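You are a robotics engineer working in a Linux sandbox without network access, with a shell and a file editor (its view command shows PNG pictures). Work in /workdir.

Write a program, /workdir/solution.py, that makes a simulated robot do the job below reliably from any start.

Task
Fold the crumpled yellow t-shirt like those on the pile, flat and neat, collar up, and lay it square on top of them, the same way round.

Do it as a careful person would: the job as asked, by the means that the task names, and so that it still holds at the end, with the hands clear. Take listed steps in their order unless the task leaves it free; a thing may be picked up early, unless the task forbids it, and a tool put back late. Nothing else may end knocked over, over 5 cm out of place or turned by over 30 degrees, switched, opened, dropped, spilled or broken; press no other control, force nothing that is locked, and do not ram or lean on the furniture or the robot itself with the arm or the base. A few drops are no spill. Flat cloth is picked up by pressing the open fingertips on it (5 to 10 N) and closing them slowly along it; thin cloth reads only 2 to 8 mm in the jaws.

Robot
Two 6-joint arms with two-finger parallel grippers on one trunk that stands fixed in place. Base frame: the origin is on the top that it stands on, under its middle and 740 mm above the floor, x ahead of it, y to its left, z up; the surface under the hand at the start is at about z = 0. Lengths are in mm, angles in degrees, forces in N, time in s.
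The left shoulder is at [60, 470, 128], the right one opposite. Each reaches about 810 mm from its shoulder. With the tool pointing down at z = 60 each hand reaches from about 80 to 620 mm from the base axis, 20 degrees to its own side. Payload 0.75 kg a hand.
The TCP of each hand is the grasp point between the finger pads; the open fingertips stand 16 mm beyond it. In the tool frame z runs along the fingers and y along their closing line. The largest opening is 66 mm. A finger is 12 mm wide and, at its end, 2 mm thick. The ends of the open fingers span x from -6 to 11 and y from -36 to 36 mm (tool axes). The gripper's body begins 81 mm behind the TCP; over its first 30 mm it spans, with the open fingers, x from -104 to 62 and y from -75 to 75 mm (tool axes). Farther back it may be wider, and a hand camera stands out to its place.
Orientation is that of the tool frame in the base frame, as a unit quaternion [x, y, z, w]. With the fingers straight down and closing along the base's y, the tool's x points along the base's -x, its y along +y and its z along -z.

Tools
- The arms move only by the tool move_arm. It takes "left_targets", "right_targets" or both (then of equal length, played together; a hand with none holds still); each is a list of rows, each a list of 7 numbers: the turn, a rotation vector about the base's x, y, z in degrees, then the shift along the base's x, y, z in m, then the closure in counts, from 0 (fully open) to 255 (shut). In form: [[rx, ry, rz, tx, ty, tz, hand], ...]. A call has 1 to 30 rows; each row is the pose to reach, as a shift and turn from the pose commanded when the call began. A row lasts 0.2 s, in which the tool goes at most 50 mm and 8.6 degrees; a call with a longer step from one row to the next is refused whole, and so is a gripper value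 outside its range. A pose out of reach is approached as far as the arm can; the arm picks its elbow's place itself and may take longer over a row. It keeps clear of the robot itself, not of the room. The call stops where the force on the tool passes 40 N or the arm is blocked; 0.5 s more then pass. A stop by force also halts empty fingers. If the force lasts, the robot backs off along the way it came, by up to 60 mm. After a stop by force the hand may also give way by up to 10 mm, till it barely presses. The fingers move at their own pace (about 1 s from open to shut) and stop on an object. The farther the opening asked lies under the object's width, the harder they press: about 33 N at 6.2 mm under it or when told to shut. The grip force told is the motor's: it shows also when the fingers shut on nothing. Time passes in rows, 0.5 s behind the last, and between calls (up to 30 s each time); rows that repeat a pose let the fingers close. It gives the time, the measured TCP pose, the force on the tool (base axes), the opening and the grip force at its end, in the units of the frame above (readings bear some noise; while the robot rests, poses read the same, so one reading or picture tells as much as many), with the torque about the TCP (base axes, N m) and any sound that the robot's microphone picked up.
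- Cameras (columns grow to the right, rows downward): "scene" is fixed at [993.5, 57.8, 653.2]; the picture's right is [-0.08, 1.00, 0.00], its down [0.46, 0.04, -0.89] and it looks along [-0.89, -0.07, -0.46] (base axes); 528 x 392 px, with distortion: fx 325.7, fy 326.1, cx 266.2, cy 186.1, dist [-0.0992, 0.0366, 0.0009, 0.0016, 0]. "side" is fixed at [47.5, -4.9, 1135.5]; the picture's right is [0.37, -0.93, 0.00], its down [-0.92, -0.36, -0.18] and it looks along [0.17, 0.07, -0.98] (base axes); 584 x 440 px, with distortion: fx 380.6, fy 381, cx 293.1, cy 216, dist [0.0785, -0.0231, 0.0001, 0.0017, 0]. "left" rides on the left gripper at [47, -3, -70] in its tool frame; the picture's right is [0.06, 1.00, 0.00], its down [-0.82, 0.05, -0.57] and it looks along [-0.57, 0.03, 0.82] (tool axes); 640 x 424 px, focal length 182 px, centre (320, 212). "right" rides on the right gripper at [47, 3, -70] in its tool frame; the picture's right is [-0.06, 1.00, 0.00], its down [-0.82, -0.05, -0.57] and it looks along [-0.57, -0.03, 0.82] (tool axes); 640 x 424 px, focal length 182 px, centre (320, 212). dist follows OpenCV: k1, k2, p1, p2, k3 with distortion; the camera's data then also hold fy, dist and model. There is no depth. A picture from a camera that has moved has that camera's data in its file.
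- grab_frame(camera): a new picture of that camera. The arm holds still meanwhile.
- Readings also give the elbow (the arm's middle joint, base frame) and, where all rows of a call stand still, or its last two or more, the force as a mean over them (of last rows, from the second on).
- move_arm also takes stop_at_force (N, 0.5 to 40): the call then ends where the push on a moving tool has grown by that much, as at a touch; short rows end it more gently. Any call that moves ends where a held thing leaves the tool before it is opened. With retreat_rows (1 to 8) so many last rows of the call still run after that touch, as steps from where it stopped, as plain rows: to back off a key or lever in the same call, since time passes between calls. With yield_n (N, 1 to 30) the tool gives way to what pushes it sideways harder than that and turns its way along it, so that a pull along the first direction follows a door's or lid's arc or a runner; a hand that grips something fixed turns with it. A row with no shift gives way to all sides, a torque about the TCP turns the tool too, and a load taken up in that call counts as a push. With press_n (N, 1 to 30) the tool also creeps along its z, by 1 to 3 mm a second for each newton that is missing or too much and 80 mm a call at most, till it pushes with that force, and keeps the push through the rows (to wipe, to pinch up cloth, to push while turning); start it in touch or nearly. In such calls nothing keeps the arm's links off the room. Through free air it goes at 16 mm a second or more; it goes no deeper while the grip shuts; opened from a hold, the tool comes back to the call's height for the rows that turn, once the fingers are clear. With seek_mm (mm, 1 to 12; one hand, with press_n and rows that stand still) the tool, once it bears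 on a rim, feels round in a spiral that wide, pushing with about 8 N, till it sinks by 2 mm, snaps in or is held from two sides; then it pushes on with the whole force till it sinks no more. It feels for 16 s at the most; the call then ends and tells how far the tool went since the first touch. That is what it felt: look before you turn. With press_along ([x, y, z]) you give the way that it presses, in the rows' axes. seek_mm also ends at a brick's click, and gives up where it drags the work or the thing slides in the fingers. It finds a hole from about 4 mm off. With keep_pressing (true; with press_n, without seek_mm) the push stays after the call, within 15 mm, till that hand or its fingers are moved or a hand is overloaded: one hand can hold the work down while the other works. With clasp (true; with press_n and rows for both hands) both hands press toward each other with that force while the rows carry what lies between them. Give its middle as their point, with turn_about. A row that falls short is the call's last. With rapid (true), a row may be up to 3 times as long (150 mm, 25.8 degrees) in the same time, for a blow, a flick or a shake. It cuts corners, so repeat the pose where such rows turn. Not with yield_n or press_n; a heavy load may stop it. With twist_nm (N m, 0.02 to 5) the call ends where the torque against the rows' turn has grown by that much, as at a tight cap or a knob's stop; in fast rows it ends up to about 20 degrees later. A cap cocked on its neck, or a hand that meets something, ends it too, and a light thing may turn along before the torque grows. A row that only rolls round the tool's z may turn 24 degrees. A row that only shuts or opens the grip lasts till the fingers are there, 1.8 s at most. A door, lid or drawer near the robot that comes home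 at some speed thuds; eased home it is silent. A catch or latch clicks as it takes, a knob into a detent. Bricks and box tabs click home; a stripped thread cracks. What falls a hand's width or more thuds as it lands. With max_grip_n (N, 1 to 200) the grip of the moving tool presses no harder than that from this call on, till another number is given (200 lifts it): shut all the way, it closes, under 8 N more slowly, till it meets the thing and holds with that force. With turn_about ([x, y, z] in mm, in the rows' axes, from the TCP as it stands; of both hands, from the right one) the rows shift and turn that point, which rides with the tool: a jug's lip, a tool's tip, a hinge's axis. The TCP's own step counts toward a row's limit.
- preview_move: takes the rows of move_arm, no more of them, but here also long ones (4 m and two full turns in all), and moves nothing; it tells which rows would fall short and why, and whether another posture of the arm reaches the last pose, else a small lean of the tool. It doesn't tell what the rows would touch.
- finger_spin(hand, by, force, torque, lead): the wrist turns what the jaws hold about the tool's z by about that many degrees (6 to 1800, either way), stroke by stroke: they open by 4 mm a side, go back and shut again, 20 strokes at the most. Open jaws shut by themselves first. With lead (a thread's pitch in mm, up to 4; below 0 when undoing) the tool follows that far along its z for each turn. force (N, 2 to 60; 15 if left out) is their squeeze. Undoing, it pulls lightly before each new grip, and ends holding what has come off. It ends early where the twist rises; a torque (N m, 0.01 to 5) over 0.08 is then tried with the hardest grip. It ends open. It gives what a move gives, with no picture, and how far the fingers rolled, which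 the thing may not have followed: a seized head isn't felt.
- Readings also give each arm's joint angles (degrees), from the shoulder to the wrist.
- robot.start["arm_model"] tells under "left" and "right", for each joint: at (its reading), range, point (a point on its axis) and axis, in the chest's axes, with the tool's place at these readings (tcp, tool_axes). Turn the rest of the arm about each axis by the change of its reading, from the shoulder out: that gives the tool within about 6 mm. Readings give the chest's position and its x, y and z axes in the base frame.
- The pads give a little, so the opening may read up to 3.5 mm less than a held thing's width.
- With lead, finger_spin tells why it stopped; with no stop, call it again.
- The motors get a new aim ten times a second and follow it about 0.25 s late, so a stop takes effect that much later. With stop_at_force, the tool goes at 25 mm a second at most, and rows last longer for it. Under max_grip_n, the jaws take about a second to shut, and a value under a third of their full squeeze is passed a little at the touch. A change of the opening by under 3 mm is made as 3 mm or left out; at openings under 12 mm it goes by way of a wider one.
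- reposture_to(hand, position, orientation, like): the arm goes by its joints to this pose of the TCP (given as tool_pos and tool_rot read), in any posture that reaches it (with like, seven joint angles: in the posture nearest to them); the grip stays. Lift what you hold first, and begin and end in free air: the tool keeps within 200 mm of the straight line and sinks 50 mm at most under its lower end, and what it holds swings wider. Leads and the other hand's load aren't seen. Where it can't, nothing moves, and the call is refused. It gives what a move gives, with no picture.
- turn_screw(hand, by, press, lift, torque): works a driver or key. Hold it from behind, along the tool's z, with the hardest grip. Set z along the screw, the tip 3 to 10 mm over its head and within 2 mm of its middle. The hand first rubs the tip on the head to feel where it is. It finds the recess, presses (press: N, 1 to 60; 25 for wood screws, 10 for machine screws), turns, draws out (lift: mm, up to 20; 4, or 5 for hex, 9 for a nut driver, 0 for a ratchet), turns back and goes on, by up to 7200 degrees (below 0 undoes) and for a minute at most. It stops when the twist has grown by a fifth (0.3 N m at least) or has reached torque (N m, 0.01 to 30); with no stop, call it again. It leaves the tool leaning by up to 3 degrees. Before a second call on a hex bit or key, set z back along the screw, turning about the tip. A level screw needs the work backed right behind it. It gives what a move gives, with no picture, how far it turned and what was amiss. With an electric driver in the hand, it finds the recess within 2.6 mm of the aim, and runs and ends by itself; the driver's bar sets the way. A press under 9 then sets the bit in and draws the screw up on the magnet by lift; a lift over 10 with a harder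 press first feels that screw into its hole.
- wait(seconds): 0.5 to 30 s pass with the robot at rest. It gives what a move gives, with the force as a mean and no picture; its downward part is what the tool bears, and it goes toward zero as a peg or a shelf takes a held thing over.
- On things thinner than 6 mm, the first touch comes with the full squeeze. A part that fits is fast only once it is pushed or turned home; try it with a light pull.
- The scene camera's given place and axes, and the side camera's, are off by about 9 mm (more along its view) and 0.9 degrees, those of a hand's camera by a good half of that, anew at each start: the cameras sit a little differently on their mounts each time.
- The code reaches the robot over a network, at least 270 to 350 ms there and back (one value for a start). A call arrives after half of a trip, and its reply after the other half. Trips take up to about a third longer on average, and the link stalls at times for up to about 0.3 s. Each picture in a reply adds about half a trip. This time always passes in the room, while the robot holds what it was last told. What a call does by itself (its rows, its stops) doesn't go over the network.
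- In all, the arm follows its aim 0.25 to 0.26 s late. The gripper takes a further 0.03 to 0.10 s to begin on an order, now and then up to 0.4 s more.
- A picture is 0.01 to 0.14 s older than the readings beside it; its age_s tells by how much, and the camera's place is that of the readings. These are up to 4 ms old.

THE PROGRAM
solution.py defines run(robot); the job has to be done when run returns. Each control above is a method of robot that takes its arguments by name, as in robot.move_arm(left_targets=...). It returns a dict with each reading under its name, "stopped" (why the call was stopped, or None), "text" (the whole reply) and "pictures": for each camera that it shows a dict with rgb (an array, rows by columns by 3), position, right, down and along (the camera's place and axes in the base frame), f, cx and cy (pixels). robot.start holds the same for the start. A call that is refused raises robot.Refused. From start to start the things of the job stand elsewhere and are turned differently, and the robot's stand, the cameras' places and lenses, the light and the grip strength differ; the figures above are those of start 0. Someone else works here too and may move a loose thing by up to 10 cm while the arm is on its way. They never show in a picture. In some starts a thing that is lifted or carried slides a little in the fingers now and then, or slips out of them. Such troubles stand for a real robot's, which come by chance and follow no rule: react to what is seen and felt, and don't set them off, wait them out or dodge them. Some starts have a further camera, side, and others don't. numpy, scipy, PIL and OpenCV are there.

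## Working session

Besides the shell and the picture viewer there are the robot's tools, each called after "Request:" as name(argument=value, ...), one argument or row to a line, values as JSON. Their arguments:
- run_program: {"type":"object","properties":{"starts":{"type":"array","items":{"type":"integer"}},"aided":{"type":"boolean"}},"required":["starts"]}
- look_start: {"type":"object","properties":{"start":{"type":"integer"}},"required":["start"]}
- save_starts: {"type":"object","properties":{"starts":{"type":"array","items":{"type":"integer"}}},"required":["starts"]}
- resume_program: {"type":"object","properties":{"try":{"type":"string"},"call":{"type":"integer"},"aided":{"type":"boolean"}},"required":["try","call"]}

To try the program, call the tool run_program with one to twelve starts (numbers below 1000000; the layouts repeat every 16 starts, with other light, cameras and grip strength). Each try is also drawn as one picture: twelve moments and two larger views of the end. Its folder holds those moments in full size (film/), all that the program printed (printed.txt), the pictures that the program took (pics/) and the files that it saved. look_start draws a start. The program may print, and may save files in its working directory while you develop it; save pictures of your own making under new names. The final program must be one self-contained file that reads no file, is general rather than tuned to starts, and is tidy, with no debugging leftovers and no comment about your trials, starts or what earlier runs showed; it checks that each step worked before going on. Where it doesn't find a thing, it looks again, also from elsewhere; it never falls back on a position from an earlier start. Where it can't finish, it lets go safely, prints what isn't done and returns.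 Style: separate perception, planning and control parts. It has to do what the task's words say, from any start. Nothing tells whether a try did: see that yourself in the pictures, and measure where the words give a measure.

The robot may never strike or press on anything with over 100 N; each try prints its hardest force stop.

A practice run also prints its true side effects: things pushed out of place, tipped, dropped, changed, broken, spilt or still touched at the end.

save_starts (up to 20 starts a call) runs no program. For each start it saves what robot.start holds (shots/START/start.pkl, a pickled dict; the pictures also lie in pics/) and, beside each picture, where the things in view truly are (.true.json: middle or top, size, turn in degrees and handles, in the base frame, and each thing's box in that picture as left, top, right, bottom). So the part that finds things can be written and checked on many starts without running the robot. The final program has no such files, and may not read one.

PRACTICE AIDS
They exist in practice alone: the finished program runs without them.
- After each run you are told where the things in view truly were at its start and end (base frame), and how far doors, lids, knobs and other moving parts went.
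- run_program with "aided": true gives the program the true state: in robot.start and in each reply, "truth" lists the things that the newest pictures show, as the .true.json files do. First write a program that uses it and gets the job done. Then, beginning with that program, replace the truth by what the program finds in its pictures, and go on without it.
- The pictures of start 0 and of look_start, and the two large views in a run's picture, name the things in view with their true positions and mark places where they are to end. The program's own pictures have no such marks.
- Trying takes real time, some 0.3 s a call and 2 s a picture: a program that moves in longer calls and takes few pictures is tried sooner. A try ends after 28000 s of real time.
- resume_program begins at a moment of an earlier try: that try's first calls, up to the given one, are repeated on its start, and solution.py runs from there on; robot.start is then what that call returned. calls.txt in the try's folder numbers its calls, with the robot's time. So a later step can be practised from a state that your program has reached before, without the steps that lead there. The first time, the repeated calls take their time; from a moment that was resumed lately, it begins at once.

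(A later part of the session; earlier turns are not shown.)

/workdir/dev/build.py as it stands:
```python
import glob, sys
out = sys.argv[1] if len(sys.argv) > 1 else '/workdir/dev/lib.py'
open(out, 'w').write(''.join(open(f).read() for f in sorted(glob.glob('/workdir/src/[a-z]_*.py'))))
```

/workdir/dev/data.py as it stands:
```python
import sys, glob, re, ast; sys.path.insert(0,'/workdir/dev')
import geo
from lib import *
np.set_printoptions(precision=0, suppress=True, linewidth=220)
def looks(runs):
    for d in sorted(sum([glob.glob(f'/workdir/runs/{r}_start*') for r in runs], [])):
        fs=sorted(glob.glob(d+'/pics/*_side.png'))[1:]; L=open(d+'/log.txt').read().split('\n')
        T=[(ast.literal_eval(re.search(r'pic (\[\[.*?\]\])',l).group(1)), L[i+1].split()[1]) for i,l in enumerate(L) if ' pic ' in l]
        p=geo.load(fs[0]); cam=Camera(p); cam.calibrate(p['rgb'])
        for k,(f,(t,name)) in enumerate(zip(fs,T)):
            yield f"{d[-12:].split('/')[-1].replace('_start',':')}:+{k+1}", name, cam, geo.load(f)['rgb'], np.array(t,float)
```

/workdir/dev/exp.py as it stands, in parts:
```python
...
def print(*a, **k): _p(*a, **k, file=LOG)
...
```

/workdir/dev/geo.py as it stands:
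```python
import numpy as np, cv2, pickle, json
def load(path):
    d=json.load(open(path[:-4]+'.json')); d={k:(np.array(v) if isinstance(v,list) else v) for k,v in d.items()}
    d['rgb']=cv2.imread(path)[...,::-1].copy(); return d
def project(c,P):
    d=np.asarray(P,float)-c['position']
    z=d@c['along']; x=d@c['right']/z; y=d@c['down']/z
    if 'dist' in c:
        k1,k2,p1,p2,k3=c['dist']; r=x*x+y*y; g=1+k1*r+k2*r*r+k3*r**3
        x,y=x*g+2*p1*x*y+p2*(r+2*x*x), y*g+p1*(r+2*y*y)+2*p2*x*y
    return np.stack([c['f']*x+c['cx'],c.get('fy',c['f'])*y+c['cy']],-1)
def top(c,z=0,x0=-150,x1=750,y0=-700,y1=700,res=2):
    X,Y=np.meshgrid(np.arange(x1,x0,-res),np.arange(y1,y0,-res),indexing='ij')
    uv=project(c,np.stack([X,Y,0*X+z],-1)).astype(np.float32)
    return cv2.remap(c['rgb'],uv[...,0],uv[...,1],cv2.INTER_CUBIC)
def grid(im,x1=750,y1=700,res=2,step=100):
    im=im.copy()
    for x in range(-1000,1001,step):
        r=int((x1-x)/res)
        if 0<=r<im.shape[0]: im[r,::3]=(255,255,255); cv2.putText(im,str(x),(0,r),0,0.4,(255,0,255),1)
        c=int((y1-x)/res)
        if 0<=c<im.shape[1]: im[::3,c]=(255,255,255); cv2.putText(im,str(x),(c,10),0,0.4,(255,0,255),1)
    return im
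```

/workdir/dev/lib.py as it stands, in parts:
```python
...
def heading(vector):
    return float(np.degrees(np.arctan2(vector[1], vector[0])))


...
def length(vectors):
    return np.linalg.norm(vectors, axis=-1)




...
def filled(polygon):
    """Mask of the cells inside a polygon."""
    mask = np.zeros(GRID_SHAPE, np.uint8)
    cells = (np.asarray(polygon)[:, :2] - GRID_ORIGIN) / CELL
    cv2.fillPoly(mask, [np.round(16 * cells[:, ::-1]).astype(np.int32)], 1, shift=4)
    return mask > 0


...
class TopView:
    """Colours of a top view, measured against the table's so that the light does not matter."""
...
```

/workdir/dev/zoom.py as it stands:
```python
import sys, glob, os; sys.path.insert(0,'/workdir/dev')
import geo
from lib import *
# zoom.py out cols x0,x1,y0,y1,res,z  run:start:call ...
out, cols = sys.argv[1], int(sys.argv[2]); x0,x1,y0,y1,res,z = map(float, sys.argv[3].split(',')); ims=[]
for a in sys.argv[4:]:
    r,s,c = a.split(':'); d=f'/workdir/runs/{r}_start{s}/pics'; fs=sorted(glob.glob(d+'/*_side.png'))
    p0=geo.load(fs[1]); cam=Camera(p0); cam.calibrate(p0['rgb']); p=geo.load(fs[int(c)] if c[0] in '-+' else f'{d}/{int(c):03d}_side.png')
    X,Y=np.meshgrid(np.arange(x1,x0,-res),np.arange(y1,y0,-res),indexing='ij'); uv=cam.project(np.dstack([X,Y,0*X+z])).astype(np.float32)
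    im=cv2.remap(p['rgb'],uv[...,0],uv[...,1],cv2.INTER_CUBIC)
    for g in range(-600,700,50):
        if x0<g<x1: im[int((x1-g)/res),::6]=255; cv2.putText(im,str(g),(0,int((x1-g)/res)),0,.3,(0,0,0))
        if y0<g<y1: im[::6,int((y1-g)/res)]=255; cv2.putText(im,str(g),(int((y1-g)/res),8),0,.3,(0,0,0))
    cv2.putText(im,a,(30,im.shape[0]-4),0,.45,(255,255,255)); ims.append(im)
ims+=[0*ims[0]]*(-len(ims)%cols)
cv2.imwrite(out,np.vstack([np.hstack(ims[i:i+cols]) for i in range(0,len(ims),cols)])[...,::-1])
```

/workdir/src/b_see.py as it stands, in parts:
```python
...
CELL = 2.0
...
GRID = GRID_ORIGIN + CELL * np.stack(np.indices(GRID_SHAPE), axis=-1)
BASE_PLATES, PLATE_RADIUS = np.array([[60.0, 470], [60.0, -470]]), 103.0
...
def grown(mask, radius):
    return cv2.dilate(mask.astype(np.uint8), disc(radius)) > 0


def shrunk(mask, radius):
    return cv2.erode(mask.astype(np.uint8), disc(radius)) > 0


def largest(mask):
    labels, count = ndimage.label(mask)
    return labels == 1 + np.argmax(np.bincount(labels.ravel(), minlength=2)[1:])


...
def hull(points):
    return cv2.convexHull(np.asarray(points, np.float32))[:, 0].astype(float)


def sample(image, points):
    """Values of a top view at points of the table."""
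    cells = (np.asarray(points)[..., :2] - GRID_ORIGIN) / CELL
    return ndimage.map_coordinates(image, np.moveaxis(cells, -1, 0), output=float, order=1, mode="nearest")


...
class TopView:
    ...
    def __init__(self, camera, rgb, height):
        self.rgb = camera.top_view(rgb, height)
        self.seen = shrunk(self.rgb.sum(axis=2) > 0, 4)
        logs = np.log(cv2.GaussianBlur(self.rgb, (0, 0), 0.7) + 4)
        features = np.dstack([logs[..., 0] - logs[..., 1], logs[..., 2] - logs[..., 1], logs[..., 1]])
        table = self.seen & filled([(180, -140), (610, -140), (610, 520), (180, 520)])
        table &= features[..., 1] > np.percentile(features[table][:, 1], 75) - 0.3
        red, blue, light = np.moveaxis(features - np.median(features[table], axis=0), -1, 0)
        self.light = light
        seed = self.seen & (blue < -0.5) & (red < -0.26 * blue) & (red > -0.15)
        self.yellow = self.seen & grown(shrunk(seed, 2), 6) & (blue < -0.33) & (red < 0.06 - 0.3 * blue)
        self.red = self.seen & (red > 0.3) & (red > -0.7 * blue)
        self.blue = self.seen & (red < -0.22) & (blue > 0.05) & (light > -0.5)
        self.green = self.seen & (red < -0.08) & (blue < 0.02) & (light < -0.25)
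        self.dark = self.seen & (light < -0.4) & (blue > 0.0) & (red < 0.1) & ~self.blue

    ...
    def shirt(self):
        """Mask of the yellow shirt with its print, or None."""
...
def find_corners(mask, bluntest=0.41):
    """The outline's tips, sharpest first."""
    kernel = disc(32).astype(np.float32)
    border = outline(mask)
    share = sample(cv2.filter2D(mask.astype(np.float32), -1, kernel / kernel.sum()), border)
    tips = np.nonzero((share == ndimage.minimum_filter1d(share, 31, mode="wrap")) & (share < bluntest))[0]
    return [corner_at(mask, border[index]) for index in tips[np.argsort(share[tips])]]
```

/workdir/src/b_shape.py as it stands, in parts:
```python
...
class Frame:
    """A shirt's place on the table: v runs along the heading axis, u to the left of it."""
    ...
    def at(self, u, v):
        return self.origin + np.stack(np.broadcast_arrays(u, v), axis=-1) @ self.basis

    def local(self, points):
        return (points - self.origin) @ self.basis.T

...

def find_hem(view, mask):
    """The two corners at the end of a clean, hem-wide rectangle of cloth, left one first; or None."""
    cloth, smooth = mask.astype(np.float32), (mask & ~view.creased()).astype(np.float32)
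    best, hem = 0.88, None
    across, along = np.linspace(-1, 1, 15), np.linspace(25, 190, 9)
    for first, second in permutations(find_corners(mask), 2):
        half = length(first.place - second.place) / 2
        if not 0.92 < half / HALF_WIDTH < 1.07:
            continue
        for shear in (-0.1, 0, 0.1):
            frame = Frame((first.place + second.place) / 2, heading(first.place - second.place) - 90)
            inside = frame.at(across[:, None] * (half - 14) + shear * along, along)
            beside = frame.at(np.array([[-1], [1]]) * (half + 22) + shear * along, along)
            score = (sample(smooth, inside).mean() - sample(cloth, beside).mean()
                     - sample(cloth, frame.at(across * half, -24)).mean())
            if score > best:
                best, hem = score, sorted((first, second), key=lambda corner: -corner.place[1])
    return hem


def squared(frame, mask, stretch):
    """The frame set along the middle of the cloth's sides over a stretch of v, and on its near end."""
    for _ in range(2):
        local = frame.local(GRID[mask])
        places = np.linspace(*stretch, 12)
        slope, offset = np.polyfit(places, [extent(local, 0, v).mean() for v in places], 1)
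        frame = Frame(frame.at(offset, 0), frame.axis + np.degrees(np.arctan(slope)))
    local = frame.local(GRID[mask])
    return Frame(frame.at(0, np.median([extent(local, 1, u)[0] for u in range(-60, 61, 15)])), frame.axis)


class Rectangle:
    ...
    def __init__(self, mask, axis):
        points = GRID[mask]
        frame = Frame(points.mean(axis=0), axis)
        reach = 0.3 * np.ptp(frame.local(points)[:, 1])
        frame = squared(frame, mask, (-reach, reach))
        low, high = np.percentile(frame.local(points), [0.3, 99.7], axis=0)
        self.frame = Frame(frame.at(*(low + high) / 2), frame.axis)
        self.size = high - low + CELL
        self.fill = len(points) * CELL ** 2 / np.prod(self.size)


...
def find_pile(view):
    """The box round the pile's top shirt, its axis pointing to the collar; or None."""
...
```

View /workdir/view/a.png

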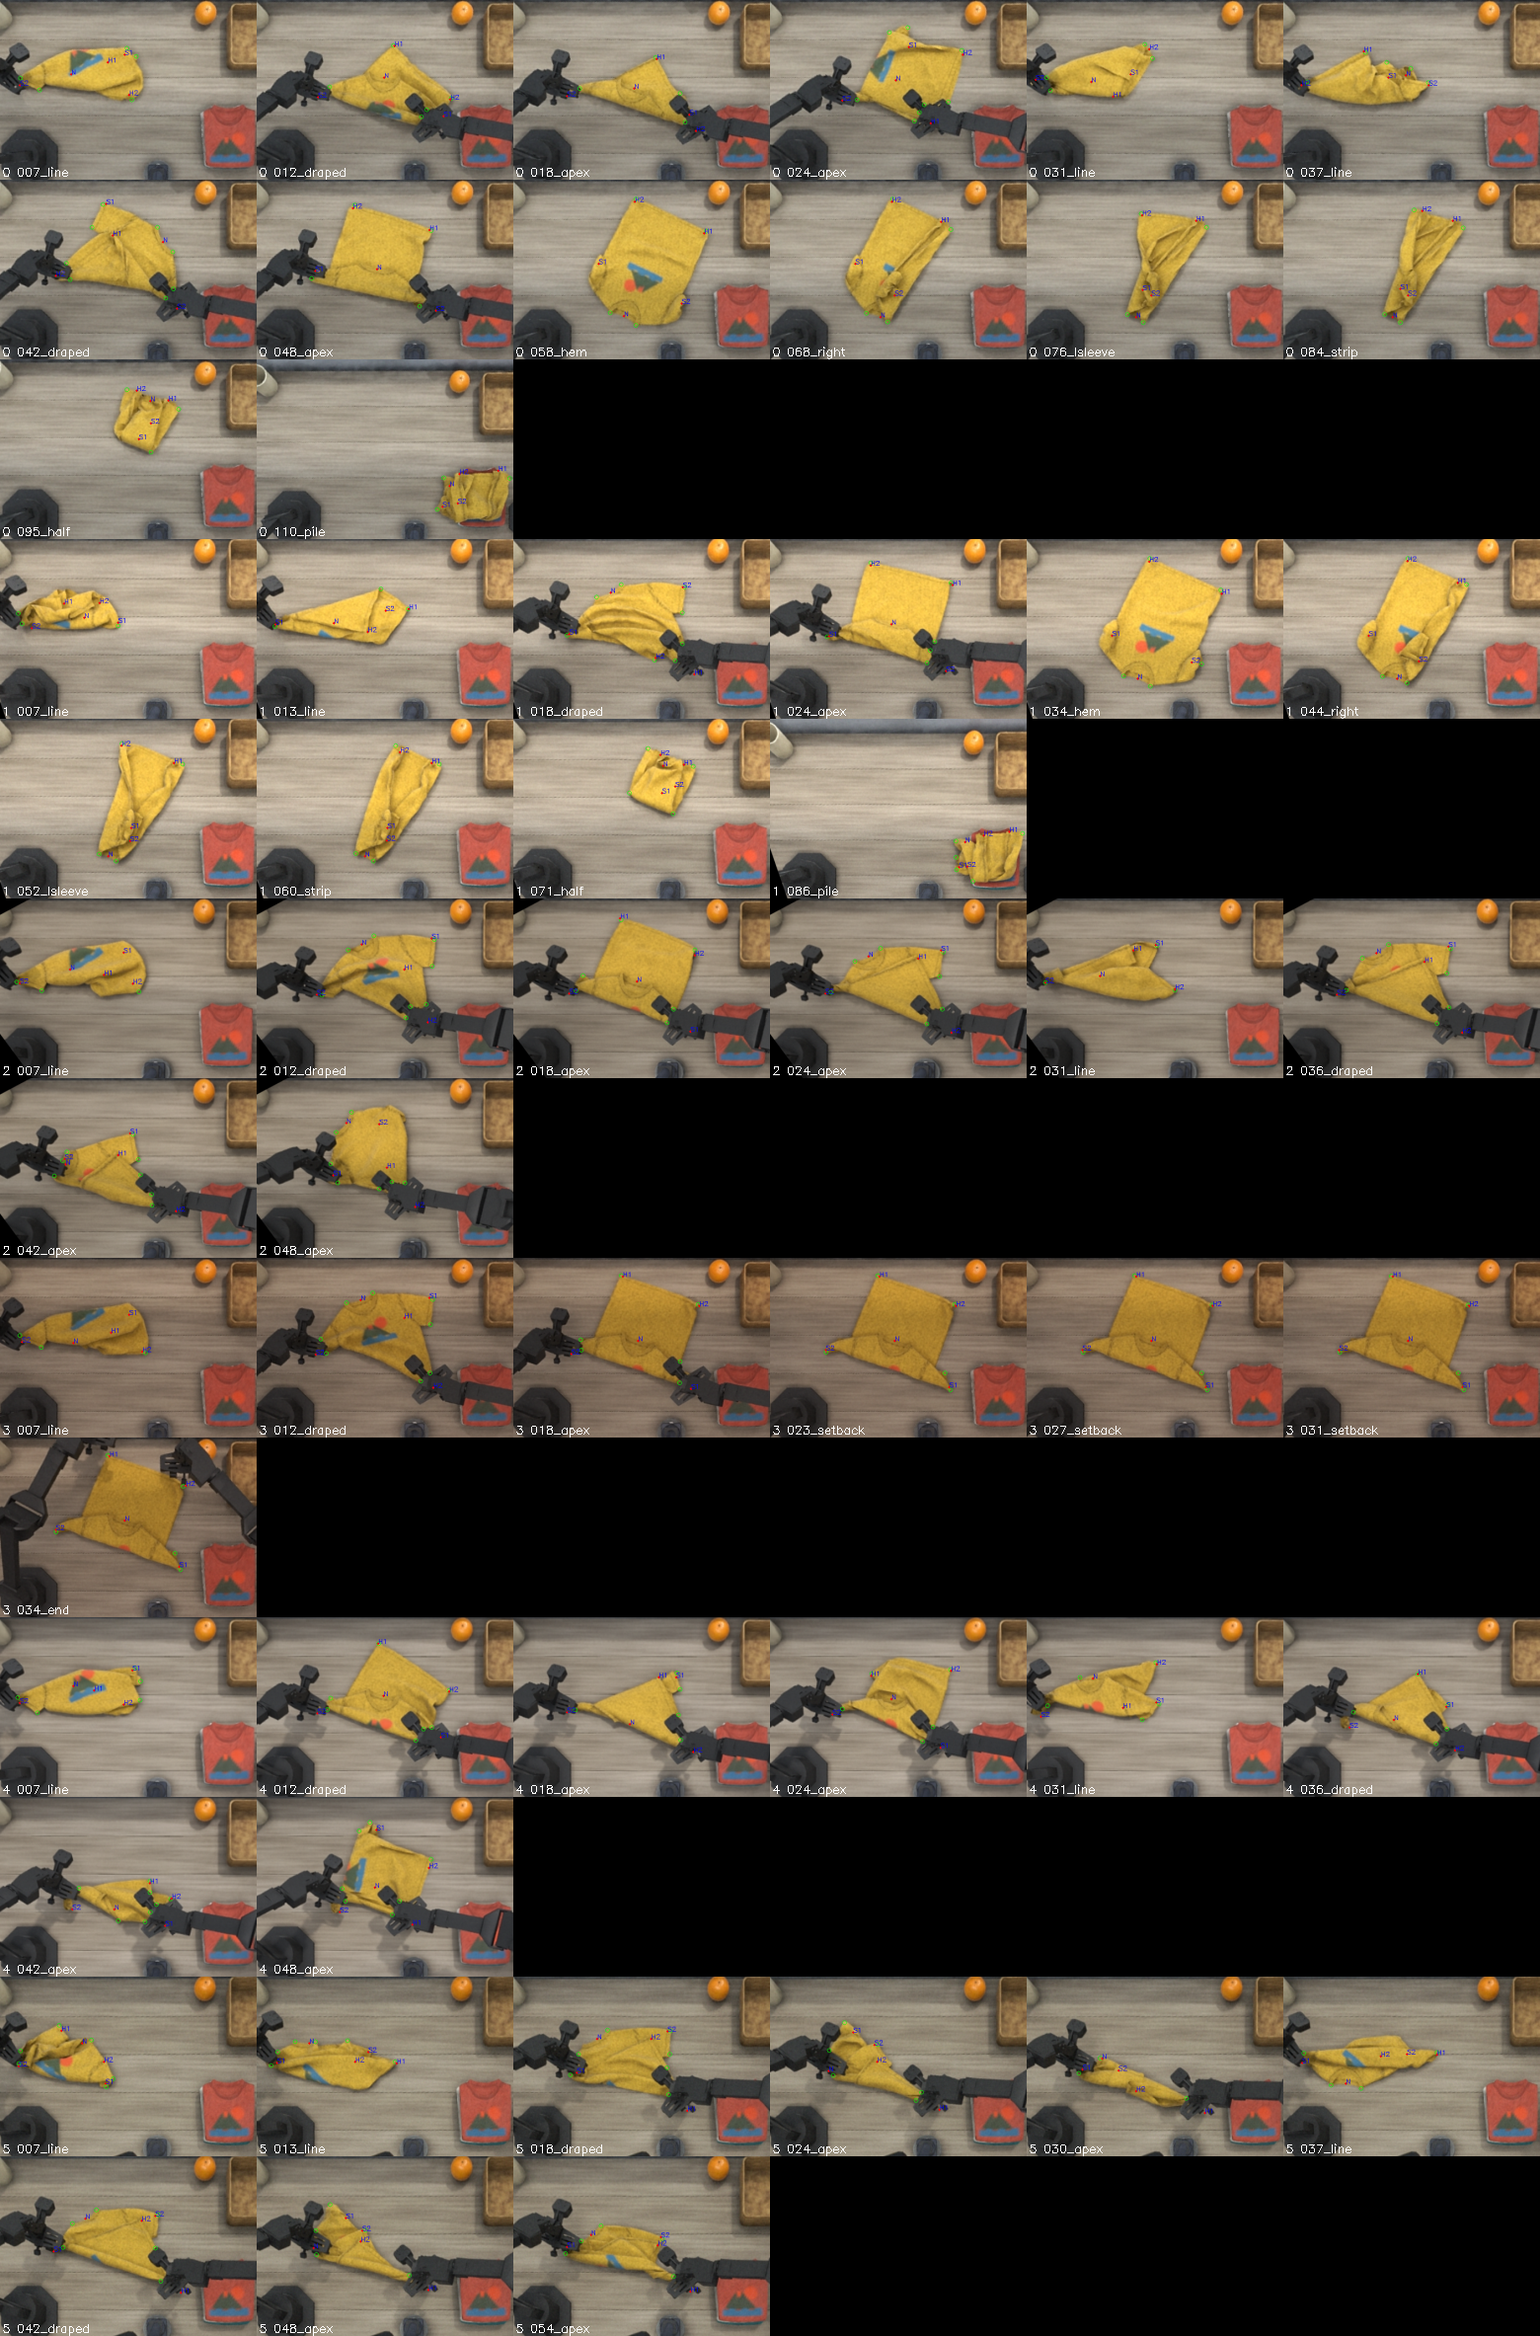

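View /workdir/view/b.png

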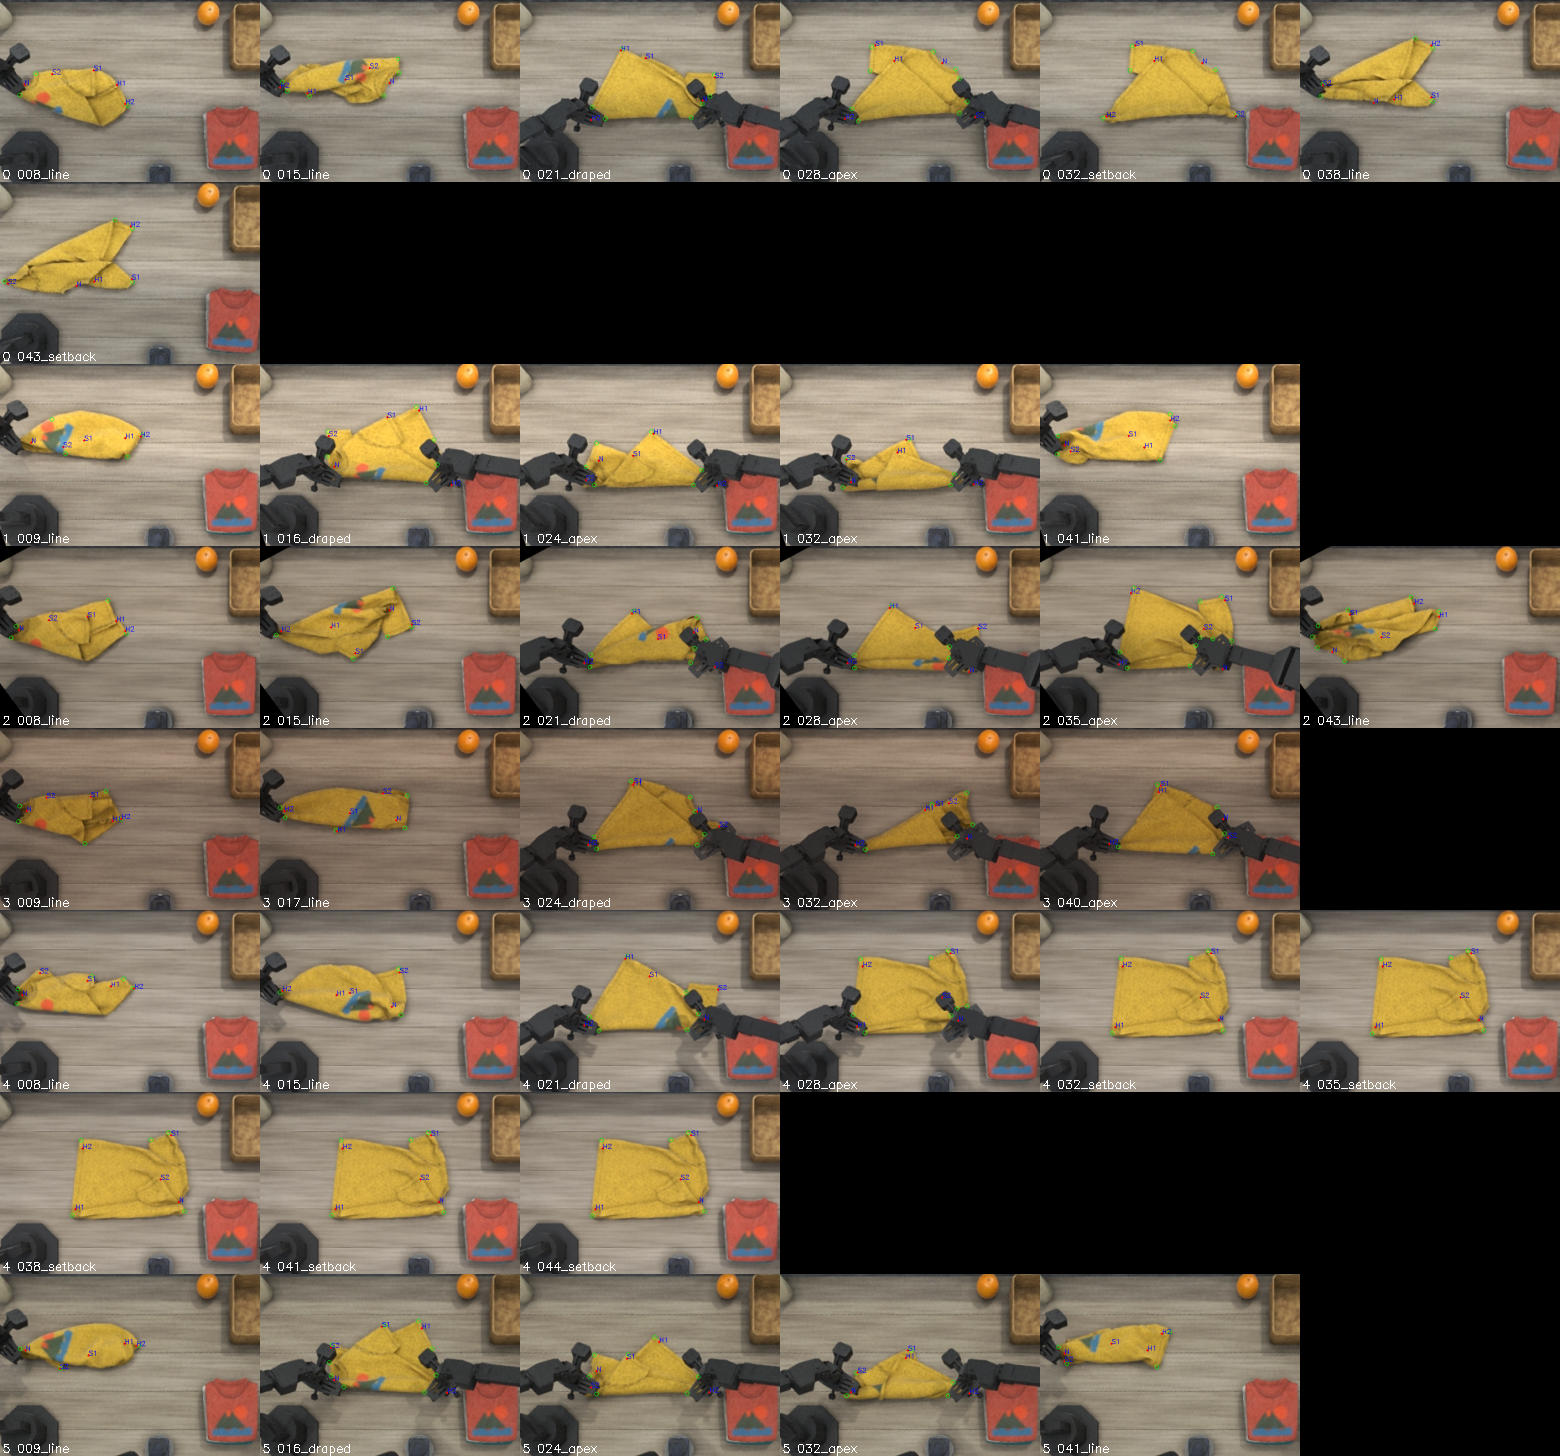

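```bash
cd /workdir; cat > /tmp/t2.py <<'E'
import sys; sys.path.insert(0,'/workdir/dev')
from data import *
ims=[]
for tag,name,cam,rgb,t in looks(['008']):
    if name!='heap': continue
    v=TopView(cam,rgb,4.)
    logs = np.log(cv2.GaussianBlur(v.rgb, (0, 0), 1.5) + 4)
    f = np.dstack([logs[..., 0] - logs[..., 1], logs[..., 2] - logs[..., 1], logs[..., 1]])
    tb = filled([(300, -140), (500, -140), (500, 320), (300, 320)])&~v.yellow
    f-=np.median(f[tb],axis=0)
    bare=v.seen&(np.abs(f[...,0])<0.07)&(np.abs(f[...,1])<0.11)&(np.abs(f[...,2])<0.45)
    im=v.rgb.copy(); im[bare]=im[bare]*0.5+(0,100,0)
    ims.append(cv2.resize(im[::-1,::-1].astype(np.uint8),None,fx=.6,fy=.6,interpolation=cv2.INTER_AREA))
cv2.imwrite('/workdir/view/a.png',np.vstack([np.hstack(ims[i:i+4]) for i in range(0,12,4)])[...,::-1])
E
python3 /tmp/t2.py; grep -h "real=" runs/004_start1/log.txt | head -20
```

```text
grep: runs/004_start1/log.txt: No such file or directory
```

View /workdir/view/a.png

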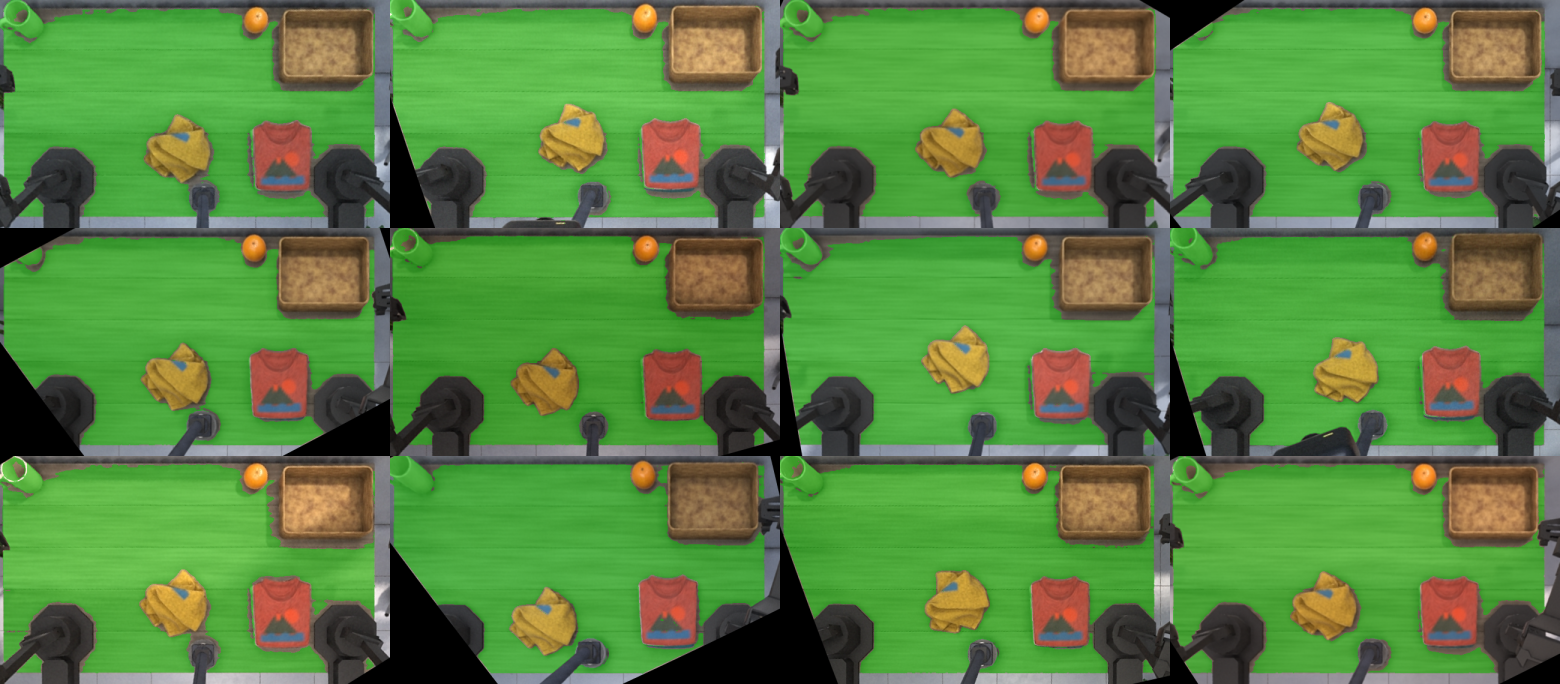

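```bash
cd /workdir; python3 - <<'E'
import re
p='src/b_see.py'; s=open(p).read()
s=s.replace('''        self.light = light
''','''        self.light = light
        self.wood = self.seen & (np.abs(red) < 0.08) & (np.abs(blue) < 0.13)
''')
s+='''

class Room:
    """What the hands must keep off: the wall behind the table and the things that stand on it."""

    WALL_HEIGHT, THING_HEIGHT = 240.0, 100.0

    def __init__(self, view=None, pile=None):
        self.obstacles = []
        if view is None:
            return
        table = filled(hull(GRID[largest(shrunk(view.wood & (view.light > -0.7), 6))]))
        self.wall = np.percentile(np.where(table, GRID[..., 0], 0).max(axis=0)[table.any(axis=0)], 70) + 6
        things = table & ~view.wood & ~view.dark & ~grown(view.shirt(), 14) & ~grown(pile.mask, 24)
        things = grown(shrunk(things & (GRID[..., 0] > PLATE_RADIUS + BASE_PLATES[0, 0]), 16), 16)
        for mask, height in ((GRID[..., 0] > self.wall, self.WALL_HEIGHT), (things, self.THING_HEIGHT)):
            if mask.any():
                self.obstacles.append((CELL * ndimage.distance_transform_edt(~mask), height))

    def distance(self, points):
        """How far points are from the nearest obstacle."""
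        nearest = np.full(points.shape[:-1], np.inf)
        for aside, height in self.obstacles:
            nearest = np.minimum(nearest, np.hypot(sample(aside, points), np.maximum(points[..., 2] - height, 0)))
        return nearest
'''
open(p,'w').write(s)
p='src/b_shape.py'; s=open(p).read()
a=s.index('def find_hem'); b=s.index('def squared')
s=s[:a]+'''def hem_rating(view, mask, first, second):
    """How much the edge between two tips looks like the hem: straight, long, with stitches along it."""
    half = length(first - second) / 2
    frame = Frame((first + second) / 2, heading(first - second) - 90)
    across, depths = np.linspace(30 - half, half - 30, 40), np.arange(-30.0, 70)
    across = across[sample(grown(view.dark, 8).astype(np.float32), frame.at(across, 5)) < 0.5]
    cloth = sample(mask.astype(np.float32), frame.at(across[:, None], depths)) > 0.5
    if len(across) < 20 or cloth[:, 50:].mean() < 0.95 or cloth[:, :10].mean() > 0.05:
        return None
    edge = depths[np.argmax(cloth, axis=1)]
    smooth = np.polyval(np.polyfit(across, edge, 2), across)
    shades = np.median(sample(view.light, frame.at(across[:, None], smooth[:, None] + np.arange(4, 31))), axis=0)
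    stitch = max(min(shades[:index - 2].max(), shades[index + 5:].max()) - shades[index] for index in range(5, 13))
    return np.percentile(np.abs(edge - smooth), 95), stitch, shades


'''+s[b:]
s=s.replace('''        points = GRID[mask]
        frame = Frame(points.mean(axis=0), axis)''','''        self.mask, points = mask, GRID[mask]
        frame = Frame(points.mean(axis=0), axis)''')
open(p,'w').write(s)
E
python3 dev/build.py; cat > /tmp/t.py <<'E'
import sys; sys.path.insert(0,'/workdir/dev')
from data import *
rows=[]
for tag,name,cam,rgb,t in looks(['007','008']):
    if name=='heap':
        v=TopView(cam,rgb,4.); r=Room(v,find_pile(TopView(cam,rgb,60.))); print(tag,r.wall,[(d==0).sum() for d,h in r.obstacles], r.distance(np.array([[575,-130,0],[380,-300,0],[300,-100,0.]])))
    if name not in ('draped','apex','hem','line'): continue
    v=TopView(cam,rgb,4.); m=v.shirt(); cs=find_corners(m,0.45)
    for a,b in permutations(cs,2):
        d=length(a.place-b.place)
        if not 200<d<345: continue
        r=hem_rating(v,m,a.place,b.place)
        if r is None: continue
        H=t[:2,:2]; dist=lambda p: np.abs(Frame(H[0],heading(H[1]-H[0])).local(p)[0])
        true=max(dist(a.place),dist(b.place))<22; err=min(max(length(a.place-H[0]),length(b.place-H[1])),max(length(a.place-H[1]),length(b.place-H[0])))
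        if true or r[1]>0.012: rows.append((true,tag,name,round(d),'err',round(err),'dev',round(r[0],1),'st',round(r[1]*100,1),'sh',round(a.share,2),round(b.share,2)))
for r in sorted(rows,key=lambda r:(r[0],r[3])): print(*r)
E
python3 /tmp/t.py
```

```text
007:0:+1 650.0 [np.int64(2600), np.int64(10516)] [  2.   2. 180.]
007:1:+1 650.0 [np.int64(2600), np.int64(10949)] [  2.   2. 179.]
007:10:+1 650.0 [np.int64(2600), np.int64(10830)] [  2.   2. 181.]
007:11:+1 632.0 [np.int64(8450), np.int64(11478)] [  0.   2. 179.]
007:2:+1 632.0 [np.int64(8450), np.int64(12352)] [  0.   2. 179.]
007:3:+1 652.0 [np.int64(1950), np.int64(11695)] [  2.   2. 179.]
007:4:+1 652.0 [np.int64(1950), np.int64(11989)] [  2.   2. 179.]
007:5:+1 652.0 [np.int64(1950), np.int64(11976)] [  2.   2. 179.]
007:6:+1 634.0 [np.int64(7800), np.int64(11414)] [  2.   2. 180.]
007:7:+1 652.0 [np.int64(1950), np.int64(11761)] [  0.   2. 179.]
007:8:+1 652.0 [np.int64(1950), np.int64(12041)] [  0.   2. 179.]
007:9:+1 652.0 [np.int64(1950), np.int64(10543)] [  0.   2. 179.]
008:0:+1 650.0 [np.int64(2600), np.int64(10524)] [  2.   2. 180.]
008:1:+1 650.0 [np.int64(2600), np.int64(10951)] [  2.   2. 179.]
008:10:+1 650.0 [np.int64(2600), np.int64(10823)] [  2.   2. 181.]
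008:11:+1 632.0 [np.int64(8450), np.int64(11491)] [  0.   2. 180.]
008:2:+1 630.0 [np.int64(9100), np.int64(12220)] [  0.   0. 179.]
008:3:+1 652.0 [np.int64(1950), np.int64(11694)] [  2.   2. 179.]
008:4:+1 652.0 [np.int64(1950), np.int64(11981)] [  2.   2. 179.]
008:5:+1 652.0 [np.int64(1950), np.int64(11976)] [  2.   2. 179.]
008:6:+1 634.0 [np.int64(7800), np.int64(11421)] [  2.   2. 180.]
008:7:+1 652.0 [np.int64(1950), np.int64(11658)] [  0.   2. 179.]
008:8:+1 652.0 [np.int64(1950), np.int64(12047)] [  0.   2. 179.]
008:9:+1 652.0 [np.int64(1950), np.int64(10770)] [  0.   2. 179.]
False 007:7:+3 draped 212 err 92 dev 3.7 st 2.4 sh 0.34 0.3
False 007:11:+5 hem 217 err 435 dev 1.5 st 1.4 sh 0.31 0.4
False 008:0:+8 draped 217 err 315 dev 2.0 st 1.9 sh 0.38 0.34
False 007:10:+4 draped 219 err 279 dev 1.2 st 1.6 sh 0.4 0.34
False 007:6:+5 hem 220 err 408 dev 1.5 st 1.4 sh 0.39 0.31
False 008:2:+3 draped 222 err 304 dev 2.0 st 1.8 sh 0.34 0.37
False 007:3:+4 draped 223 err 277 dev 1.9 st 2.7 sh 0.38 0.33
False 007:0:+5 apex 224 err 279 dev 1.3 st 1.2 sh 0.37 0.35
False 007:1:+3 draped 224 err 340 dev 8.2 st 1.5 sh 0.45 0.26
False 008:10:+4 apex 227 err 323 dev 1.5 st 1.3 sh 0.35 0.41
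False 008:2:+7 draped 227 err 311 dev 1.6 st 1.4 sh 0.32 0.4
False 007:10:+7 hem 228 err 431 dev 1.6 st 5.1 sh 0.38 0.33
False 008:6:+4 apex 228 err 317 dev 1.4 st 2.7 sh 0.34 0.41
False 008:2:+5 apex 229 err 297 dev 1.0 st 2.0 sh 0.32 0.4
False 008:5:+4 draped 230 err 301 dev 1.1 st 1.9 sh 0.34 0.38
False 007:10:+4 draped 233 err 390 dev 1.2 st 7.1 sh 0.34 0.4
False 008:5:+4 draped 235 err 90 dev 11.6 st 4.5 sh 0.29 0.34
False 007:1:+5 apex 237 err 285 dev 7.1 st 1.7 sh 0.35 0.28
False 007:9:+4 hem 239 err 99 dev 4.3 st 2.1 sh 0.39 0.35
False 008:11:+3 draped 243 err 290 dev 2.0 st 2.5 sh 0.2 0.34
False 007:2:+6 apex 244 err 281 dev 1.8 st 7.7 sh 0.35 0.3
False 008:10:+5 apex 247 err 323 dev 1.1 st 1.5 sh 0.32 0.24
False 008:2:+4 apex 247 err 299 dev 1.6 st 1.7 sh 0.34 0.35
False 008:2:+8 apex 251 err 324 dev 1.5 st 2.6 sh 0.33 0.39
False 007:4:+5 apex 254 err 248 dev 1.9 st 7.0 sh 0.35 0.37
False 008:0:+7 line 255 err 262 dev 11.7 st 1.8 sh 0.26 0.36
False 007:0:+4 draped 257 err 281 dev 4.2 st 4.4 sh 0.43 0.32
False 007:2:+5 apex 259 err 262 dev 2.6 st 2.7 sh 0.38 0.31
False 007:2:+5 apex 263 err 28 dev 1.8 st 6.2 sh 0.31 0.27
False 008:1:+4 draped 271 err 281 dev 17.4 st 1.4 sh 0.28 0.34
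False 007:4:+2 line 273 err 231 dev 15.4 st 1.4 sh 0.41 0.44
False 008:2:+8 apex 275 err 324 dev 1.8 st 2.9 sh 0.33 0.39
False 007:10:+5 apex 276 err 308 dev 2.4 st 1.5 sh 0.27 0.31
False 007:4:+5 apex 277 err 305 dev 1.2 st 3.4 sh 0.27 0.43
False 008:0:+3 draped 278 err 288 dev 5.5 st 2.0 sh 0.33 0.34
False 008:1:+6 hem 280 err 282 dev 5.8 st 1.3 sh 0.41 0.35
False 008:6:+5 apex 295 err 318 dev 1.4 st 1.3 sh 0.26 0.31
False 007:7:+5 hem 302 err 285 dev 4.5 st 1.2 sh 0.41 0.32
False 008:2:+4 apex 308 err 311 dev 19.1 st 1.4 sh 0.34 0.28
False 007:4:+2 line 310 err 268 dev 13.4 st 2.7 sh 0.41 0.41
False 007:6:+5 hem 317 err 294 dev 4.9 st 3.8 sh 0.33 0.36
True 007:4:+5 apex 207 err 43 dev 1.1 st 2.4 sh 0.37 0.38
True 007:5:+4 apex 213 err 71 dev 1.8 st 4.5 sh 0.33 0.32
True 007:1:+3 draped 223 err 90 dev 0.9 st 5.3 sh 0.38 0.3
True 007:2:+4 draped 224 err 37 dev 1.0 st 4.5 sh 0.32 0.41
True 007:2:+5 apex 225 err 37 dev 1.3 st 5.8 sh 0.31 0.41
True 007:1:+4 apex 230 err 79 dev 0.9 st 4.4 sh 0.31 0.33
True 007:0:+3 line 233 err 157 dev 13.5 st -4.5 sh 0.39 0.44
True 007:0:+4 draped 237 err 47 dev 1.2 st 6.8 sh 0.32 0.34
True 007:2:+6 apex 237 err 45 dev 1.9 st 2.7 sh 0.3 0.37
True 008:0:+7 line 238 err 24 dev 1.5 st 11.5 sh 0.36 0.35
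True 007:3:+4 draped 243 err 34 dev 1.8 st 5.5 sh 0.33 0.34
True 007:4:+4 draped 260 err 35 dev 2.2 st 4.7 sh 0.29 0.32
True 008:11:+4 hem 283 err 10 dev 1.7 st 1.5 sh 0.38 0.32
True 008:0:+10 hem 284 err 13 dev 1.3 st 3.0 sh 0.37 0.37
True 008:1:+6 hem 285 err 15 dev 1.8 st 3.1 sh 0.35 0.33
True 008:0:+3 draped 287 err 7 dev 2.8 st 2.5 sh 0.35 0.33
True 008:2:+4 apex 291 err 21 dev 1.3 st 3.1 sh 0.4 0.34
True 008:7:+4 apex 292 err 6 dev 0.9 st 3.1 sh 0.37 0.31
True 008:0:+9 apex 295 err 11 dev 1.0 st 3.8 sh 0.35 0.38
True 008:10:+3 draped 296 err 6 dev 0.9 st 3.0 sh 0.32 0.31
True 007:11:+4 apex 298 err 4 dev 1.2 st 4.1 sh 0.33 0.32
True 008:3:+4 apex 301 err 7 dev 1.2 st 4.2 sh 0.33 0.32
True 007:7:+4 apex 302 err 7 dev 1.1 st 5.4 sh 0.32 0.32
True 008:11:+3 draped 302 err 11 dev 1.6 st 5.7 sh 0.34 0.31
True 008:6:+3 draped 302 err 6 dev 2.0 st 6.0 sh 0.33 0.31
True 007:6:+4 apex 303 err 4 dev 0.6 st 5.9 sh 0.33 0.31
True 008:8:+4 apex 303 err 6 dev 1.4 st 3.6 sh 0.32 0.31
True 008:1:+5 apex 304 err 9 dev 1.3 st 5.1 sh 0.29 0.39
True 008:9:+3 draped 305 err 10 dev 1.3 st 6.8 sh 0.38 0.31
True 007:10:+5 apex 307 err 5 dev 1.8 st 4.3 sh 0.31 0.3
True 008:4:+3 draped 311 err 4 dev 1.4 st 4.9 sh 0.34 0.32
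True 008:6:+5 apex 318 err 5 dev 1.4 st 4.2 sh 0.31 0.31
True 008:10:+5 apex 319 err 5 dev 1.3 st 2.8 sh 0.3 0.32
```

```bash
cd /workdir; for s in 0 1 2 3 4 5 6 7 8 9 10 11; do echo "$s $(grep -m1 PINCH runs/008_start$s/log.txt) $(grep -m1 'line length' runs/008_start$s/log.txt)"; done; head -14 runs/008_start1/log.txt | cut -c1-200;  head -14 runs/008_start5/log.txt | cut -c1-200; python3 dev/zoom.py view/a.png 4 60,480,-50,560,1.5,4 008:1:+1 008:1:+2 008:5:+1 008:5:+2 008:3:+1 008:3:+2 008:4:+1 008:4:+2
cat > /tmp/t2.py <<'E'
import sys; sys.path.insert(0,'/workdir/dev')
from data import *
for tag,name,cam,rgb,t in looks(['008']):
    if name!='heap': continue
    v=TopView(cam,rgb,4.); print(tag,(100*np.median(v.light[345:380:2,270:520],axis=1)).round().astype(int))
print(GRID[345:380:2,0,0])
E
python3 /tmp/t2.py
```

```text
0 PINCH left [129. 184.] dev 2 lean [ 0. -0.] width 40 held 3.2 at [129. 191.  23.]   line length 432.0
1 PINCH left [154. 168.] dev 0 lean [ 0. -0.] width 40 held 4.2 at [152. 170.  24.]   line length 355.0
2 PINCH left [153. 194.] dev 1 lean [ 0. -0.] width 40 held 2.9 at [150. 200.  24.]   line length 431.0
3 PINCH left [141. 261.] dev 2 lean [-0. -0.] width 40 held 2.6 at [137. 269.  28.]   line length 455.0
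4 PINCH left [214. 192.] dev 4 lean [-0. -0.] width 40 held 3.3 at [210. 194.  25.]   line length 442.0
5 PINCH left [122. 182.] dev 0 lean [ 0. -0.] width 40 held 3.4 at [121. 186.  25.]   line length 342.0
6 PINCH left [164. 199.] dev 2 lean [-0. -0.] width 40 held 1.8 at [162. 204.  24.]   line length 463.0
7 PINCH left [ 84. 266.] dev -1 lean [ 0. -0.] width 40 held 3.6 at [ 82. 270.  27.]   line length 472.0
8 PINCH left [ 94. 164.] dev -6 lean [ 0. -0.] width 40 held 3.4 at [ 92. 169.  24.]   line length 435.0
9 PINCH left [124. 262.] dev 1 lean [ 0. -0.] width 40 held 3.5 at [121. 267.  25.]   line length 457.0
10 PINCH left [162. 212.] dev 4 lean [ 0. -0.] width 40 held 3.0 at [160. 218.  24.]   line length 454.0
11 PINCH left [167. 240.] dev 0 lean [ 0. -0.] width 40 held 3.5 at [162. 241.  25.]   line length 454.0
VARIANT across True high False half high follow False two True scoop True
  #1 t=1.4 real=2 cpu=0.1 | l [299. 538. 239.] F[0. 1. 2.] w66.1 | r [ 307. -541.  234.] F[ 4. -1.  2.] w66.1 
  #2 pic [[147, 39, 3], [203, 66, 2], [229, -2, 1], [158, 177, 2]] [245.0, 94.0, 2.0] 0.22 65.0
LOOK heap area 316
ACT hang [151. 180.] 0.33
  #3 t=4.5 real=6 cpu=0.4 | l [155. 168.  44.] F[ 0. -0.  1.] w39.9 
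  #4 t=7.9 real=64 cpu=0.0 | l [153. 168.  40.] F[ 0. -0. -6.] w4.2 
PINCH left [154. 168.] dev 0 lean [ 0. -0.] width 40 held 4.2 at [152. 170.  24.]
  #5 t=11.4 real=72 cpu=0.1 | l [368.  -4. 571.] F[ 3. -4.  5.] w3.4 
  #6 t=16.1 real=68 cpu=0.1 | l [332. 498.  45.] F[-1.  1.  4.] w3.4 
  #7 pic [[402, 344, 27], [404, 215, 1], [332, 147, 1], [312, 462, 26]] [351.0, 270.0, 36.0] 0.27 63.0
LOOK line area 412
  line length 355.0
ACT rehang
VARIANT across True high False half low follow True two False scoop False
  #1 t=1.6 real=2 cpu=0.1 | l [301. 541. 242.] F[0. 1. 2.] w66.0 | r [ 307. -540.  239.] F[ 5. -1.  3.] w66.0 
  #2 pic [[137, 54, 3], [187, 90, 2], [225, 27, 1], [125, 192, 2]] [225.0, 125.0, 2.0] 0.22 65.0
LOOK heap area 316
ACT hang [118. 193.] 0.34
  #3 t=4.6 real=6 cpu=0.3 | l [122. 181.  42.] F[ 1. -1.  2.] w39.6 
  #4 t=11.5 real=141 cpu=0.0 | l [122. 184.  41.] F[ 1.  0. -4.] w3.4 
PINCH left [122. 182.] dev 0 lean [ 0. -0.] width 40 held 3.4 at [121. 186.  25.]
  #5 t=15.0 real=59 cpu=0.1 | l [363.   2. 578.] F[-0. -1.  4.] w3.3 
  #6 t=19.7 real=63 cpu=0.1 | l [330. 497.  44.] F[0. 0. 3.] w3.3 
  #7 pic [[440, 355, 2], [327, 197, 2], [246, 192, 1], [311, 509, 31]] [393.0, 278.0, 18.0] 0.33 57.0
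LOOK line area 469
  line length 342.0
ACT rehang
008:0:+1 [-22 -25 -29 -29 -28 -30 -35 -37 -40 -39 -48 -85 -94 -82 -69 -55 -44 -38]
008:1:+1 [-22 -25 -29 -27 -27 -29 -34 -38 -41 -42 -47 -77 -88 -79 -67 -55 -45 -40]
008:10:+1 [-21 -23 -27 -27 -26 -28 -31 -34 -37 -39 -41 -66 -89 -80 -66 -52 -41 -35]
008:11:+1 [ -20  -23  -27  -26  -24  -27  -31  -34  -37  -39  -40  -77 -103  -89  -73  -56  -43  -36]
008:2:+1 [-19 -24 -25 -23 -24 -27 -30 -33 -37 -38 -58 -91 -87 -73 -58 -46 -39 -35]
008:3:+1 [ 13  11   5  -4 -13 -20 -25 -27 -31 -33 -35 -70 -87 -77 -64 -51 -39 -32]
008:4:+1 [-25 -26 -30 -29 -27 -29 -31 -35 -40 -43 -43 -63 -85 -79 -71 -60 -49 -42]
008:5:+1 [-17 -21 -23 -19 -21 -22 -26 -30 -32 -33 -52 -77 -74 -66 -55 -45 -38 -33]
008:6:+1 [ -29  -29  -33  -32  -29  -31  -33  -37  -39  -42  -42  -70 -102  -90  -78  -63  -48  -41]
008:7:+1 [ -4  -8  -9  -6  -7 -11 -15 -18 -22 -22 -38 -69 -70 -60 -48 -37 -29 -25]
008:8:+1 [ 11   6  -2  -9 -16 -20 -23 -25 -30 -30 -43 -84 -80 -69 -56 -44 -34 -29]
008:9:+1 [ -22  -24  -27  -27  -26  -27  -31  -34  -37  -40  -42  -73 -103  -92  -74  -57  -45  -37]
[590. 594. 598. 602. 606. 610. 614. 618. 622. 626. 630. 634. 638. 642. 646. 650. 654. 658.]
```

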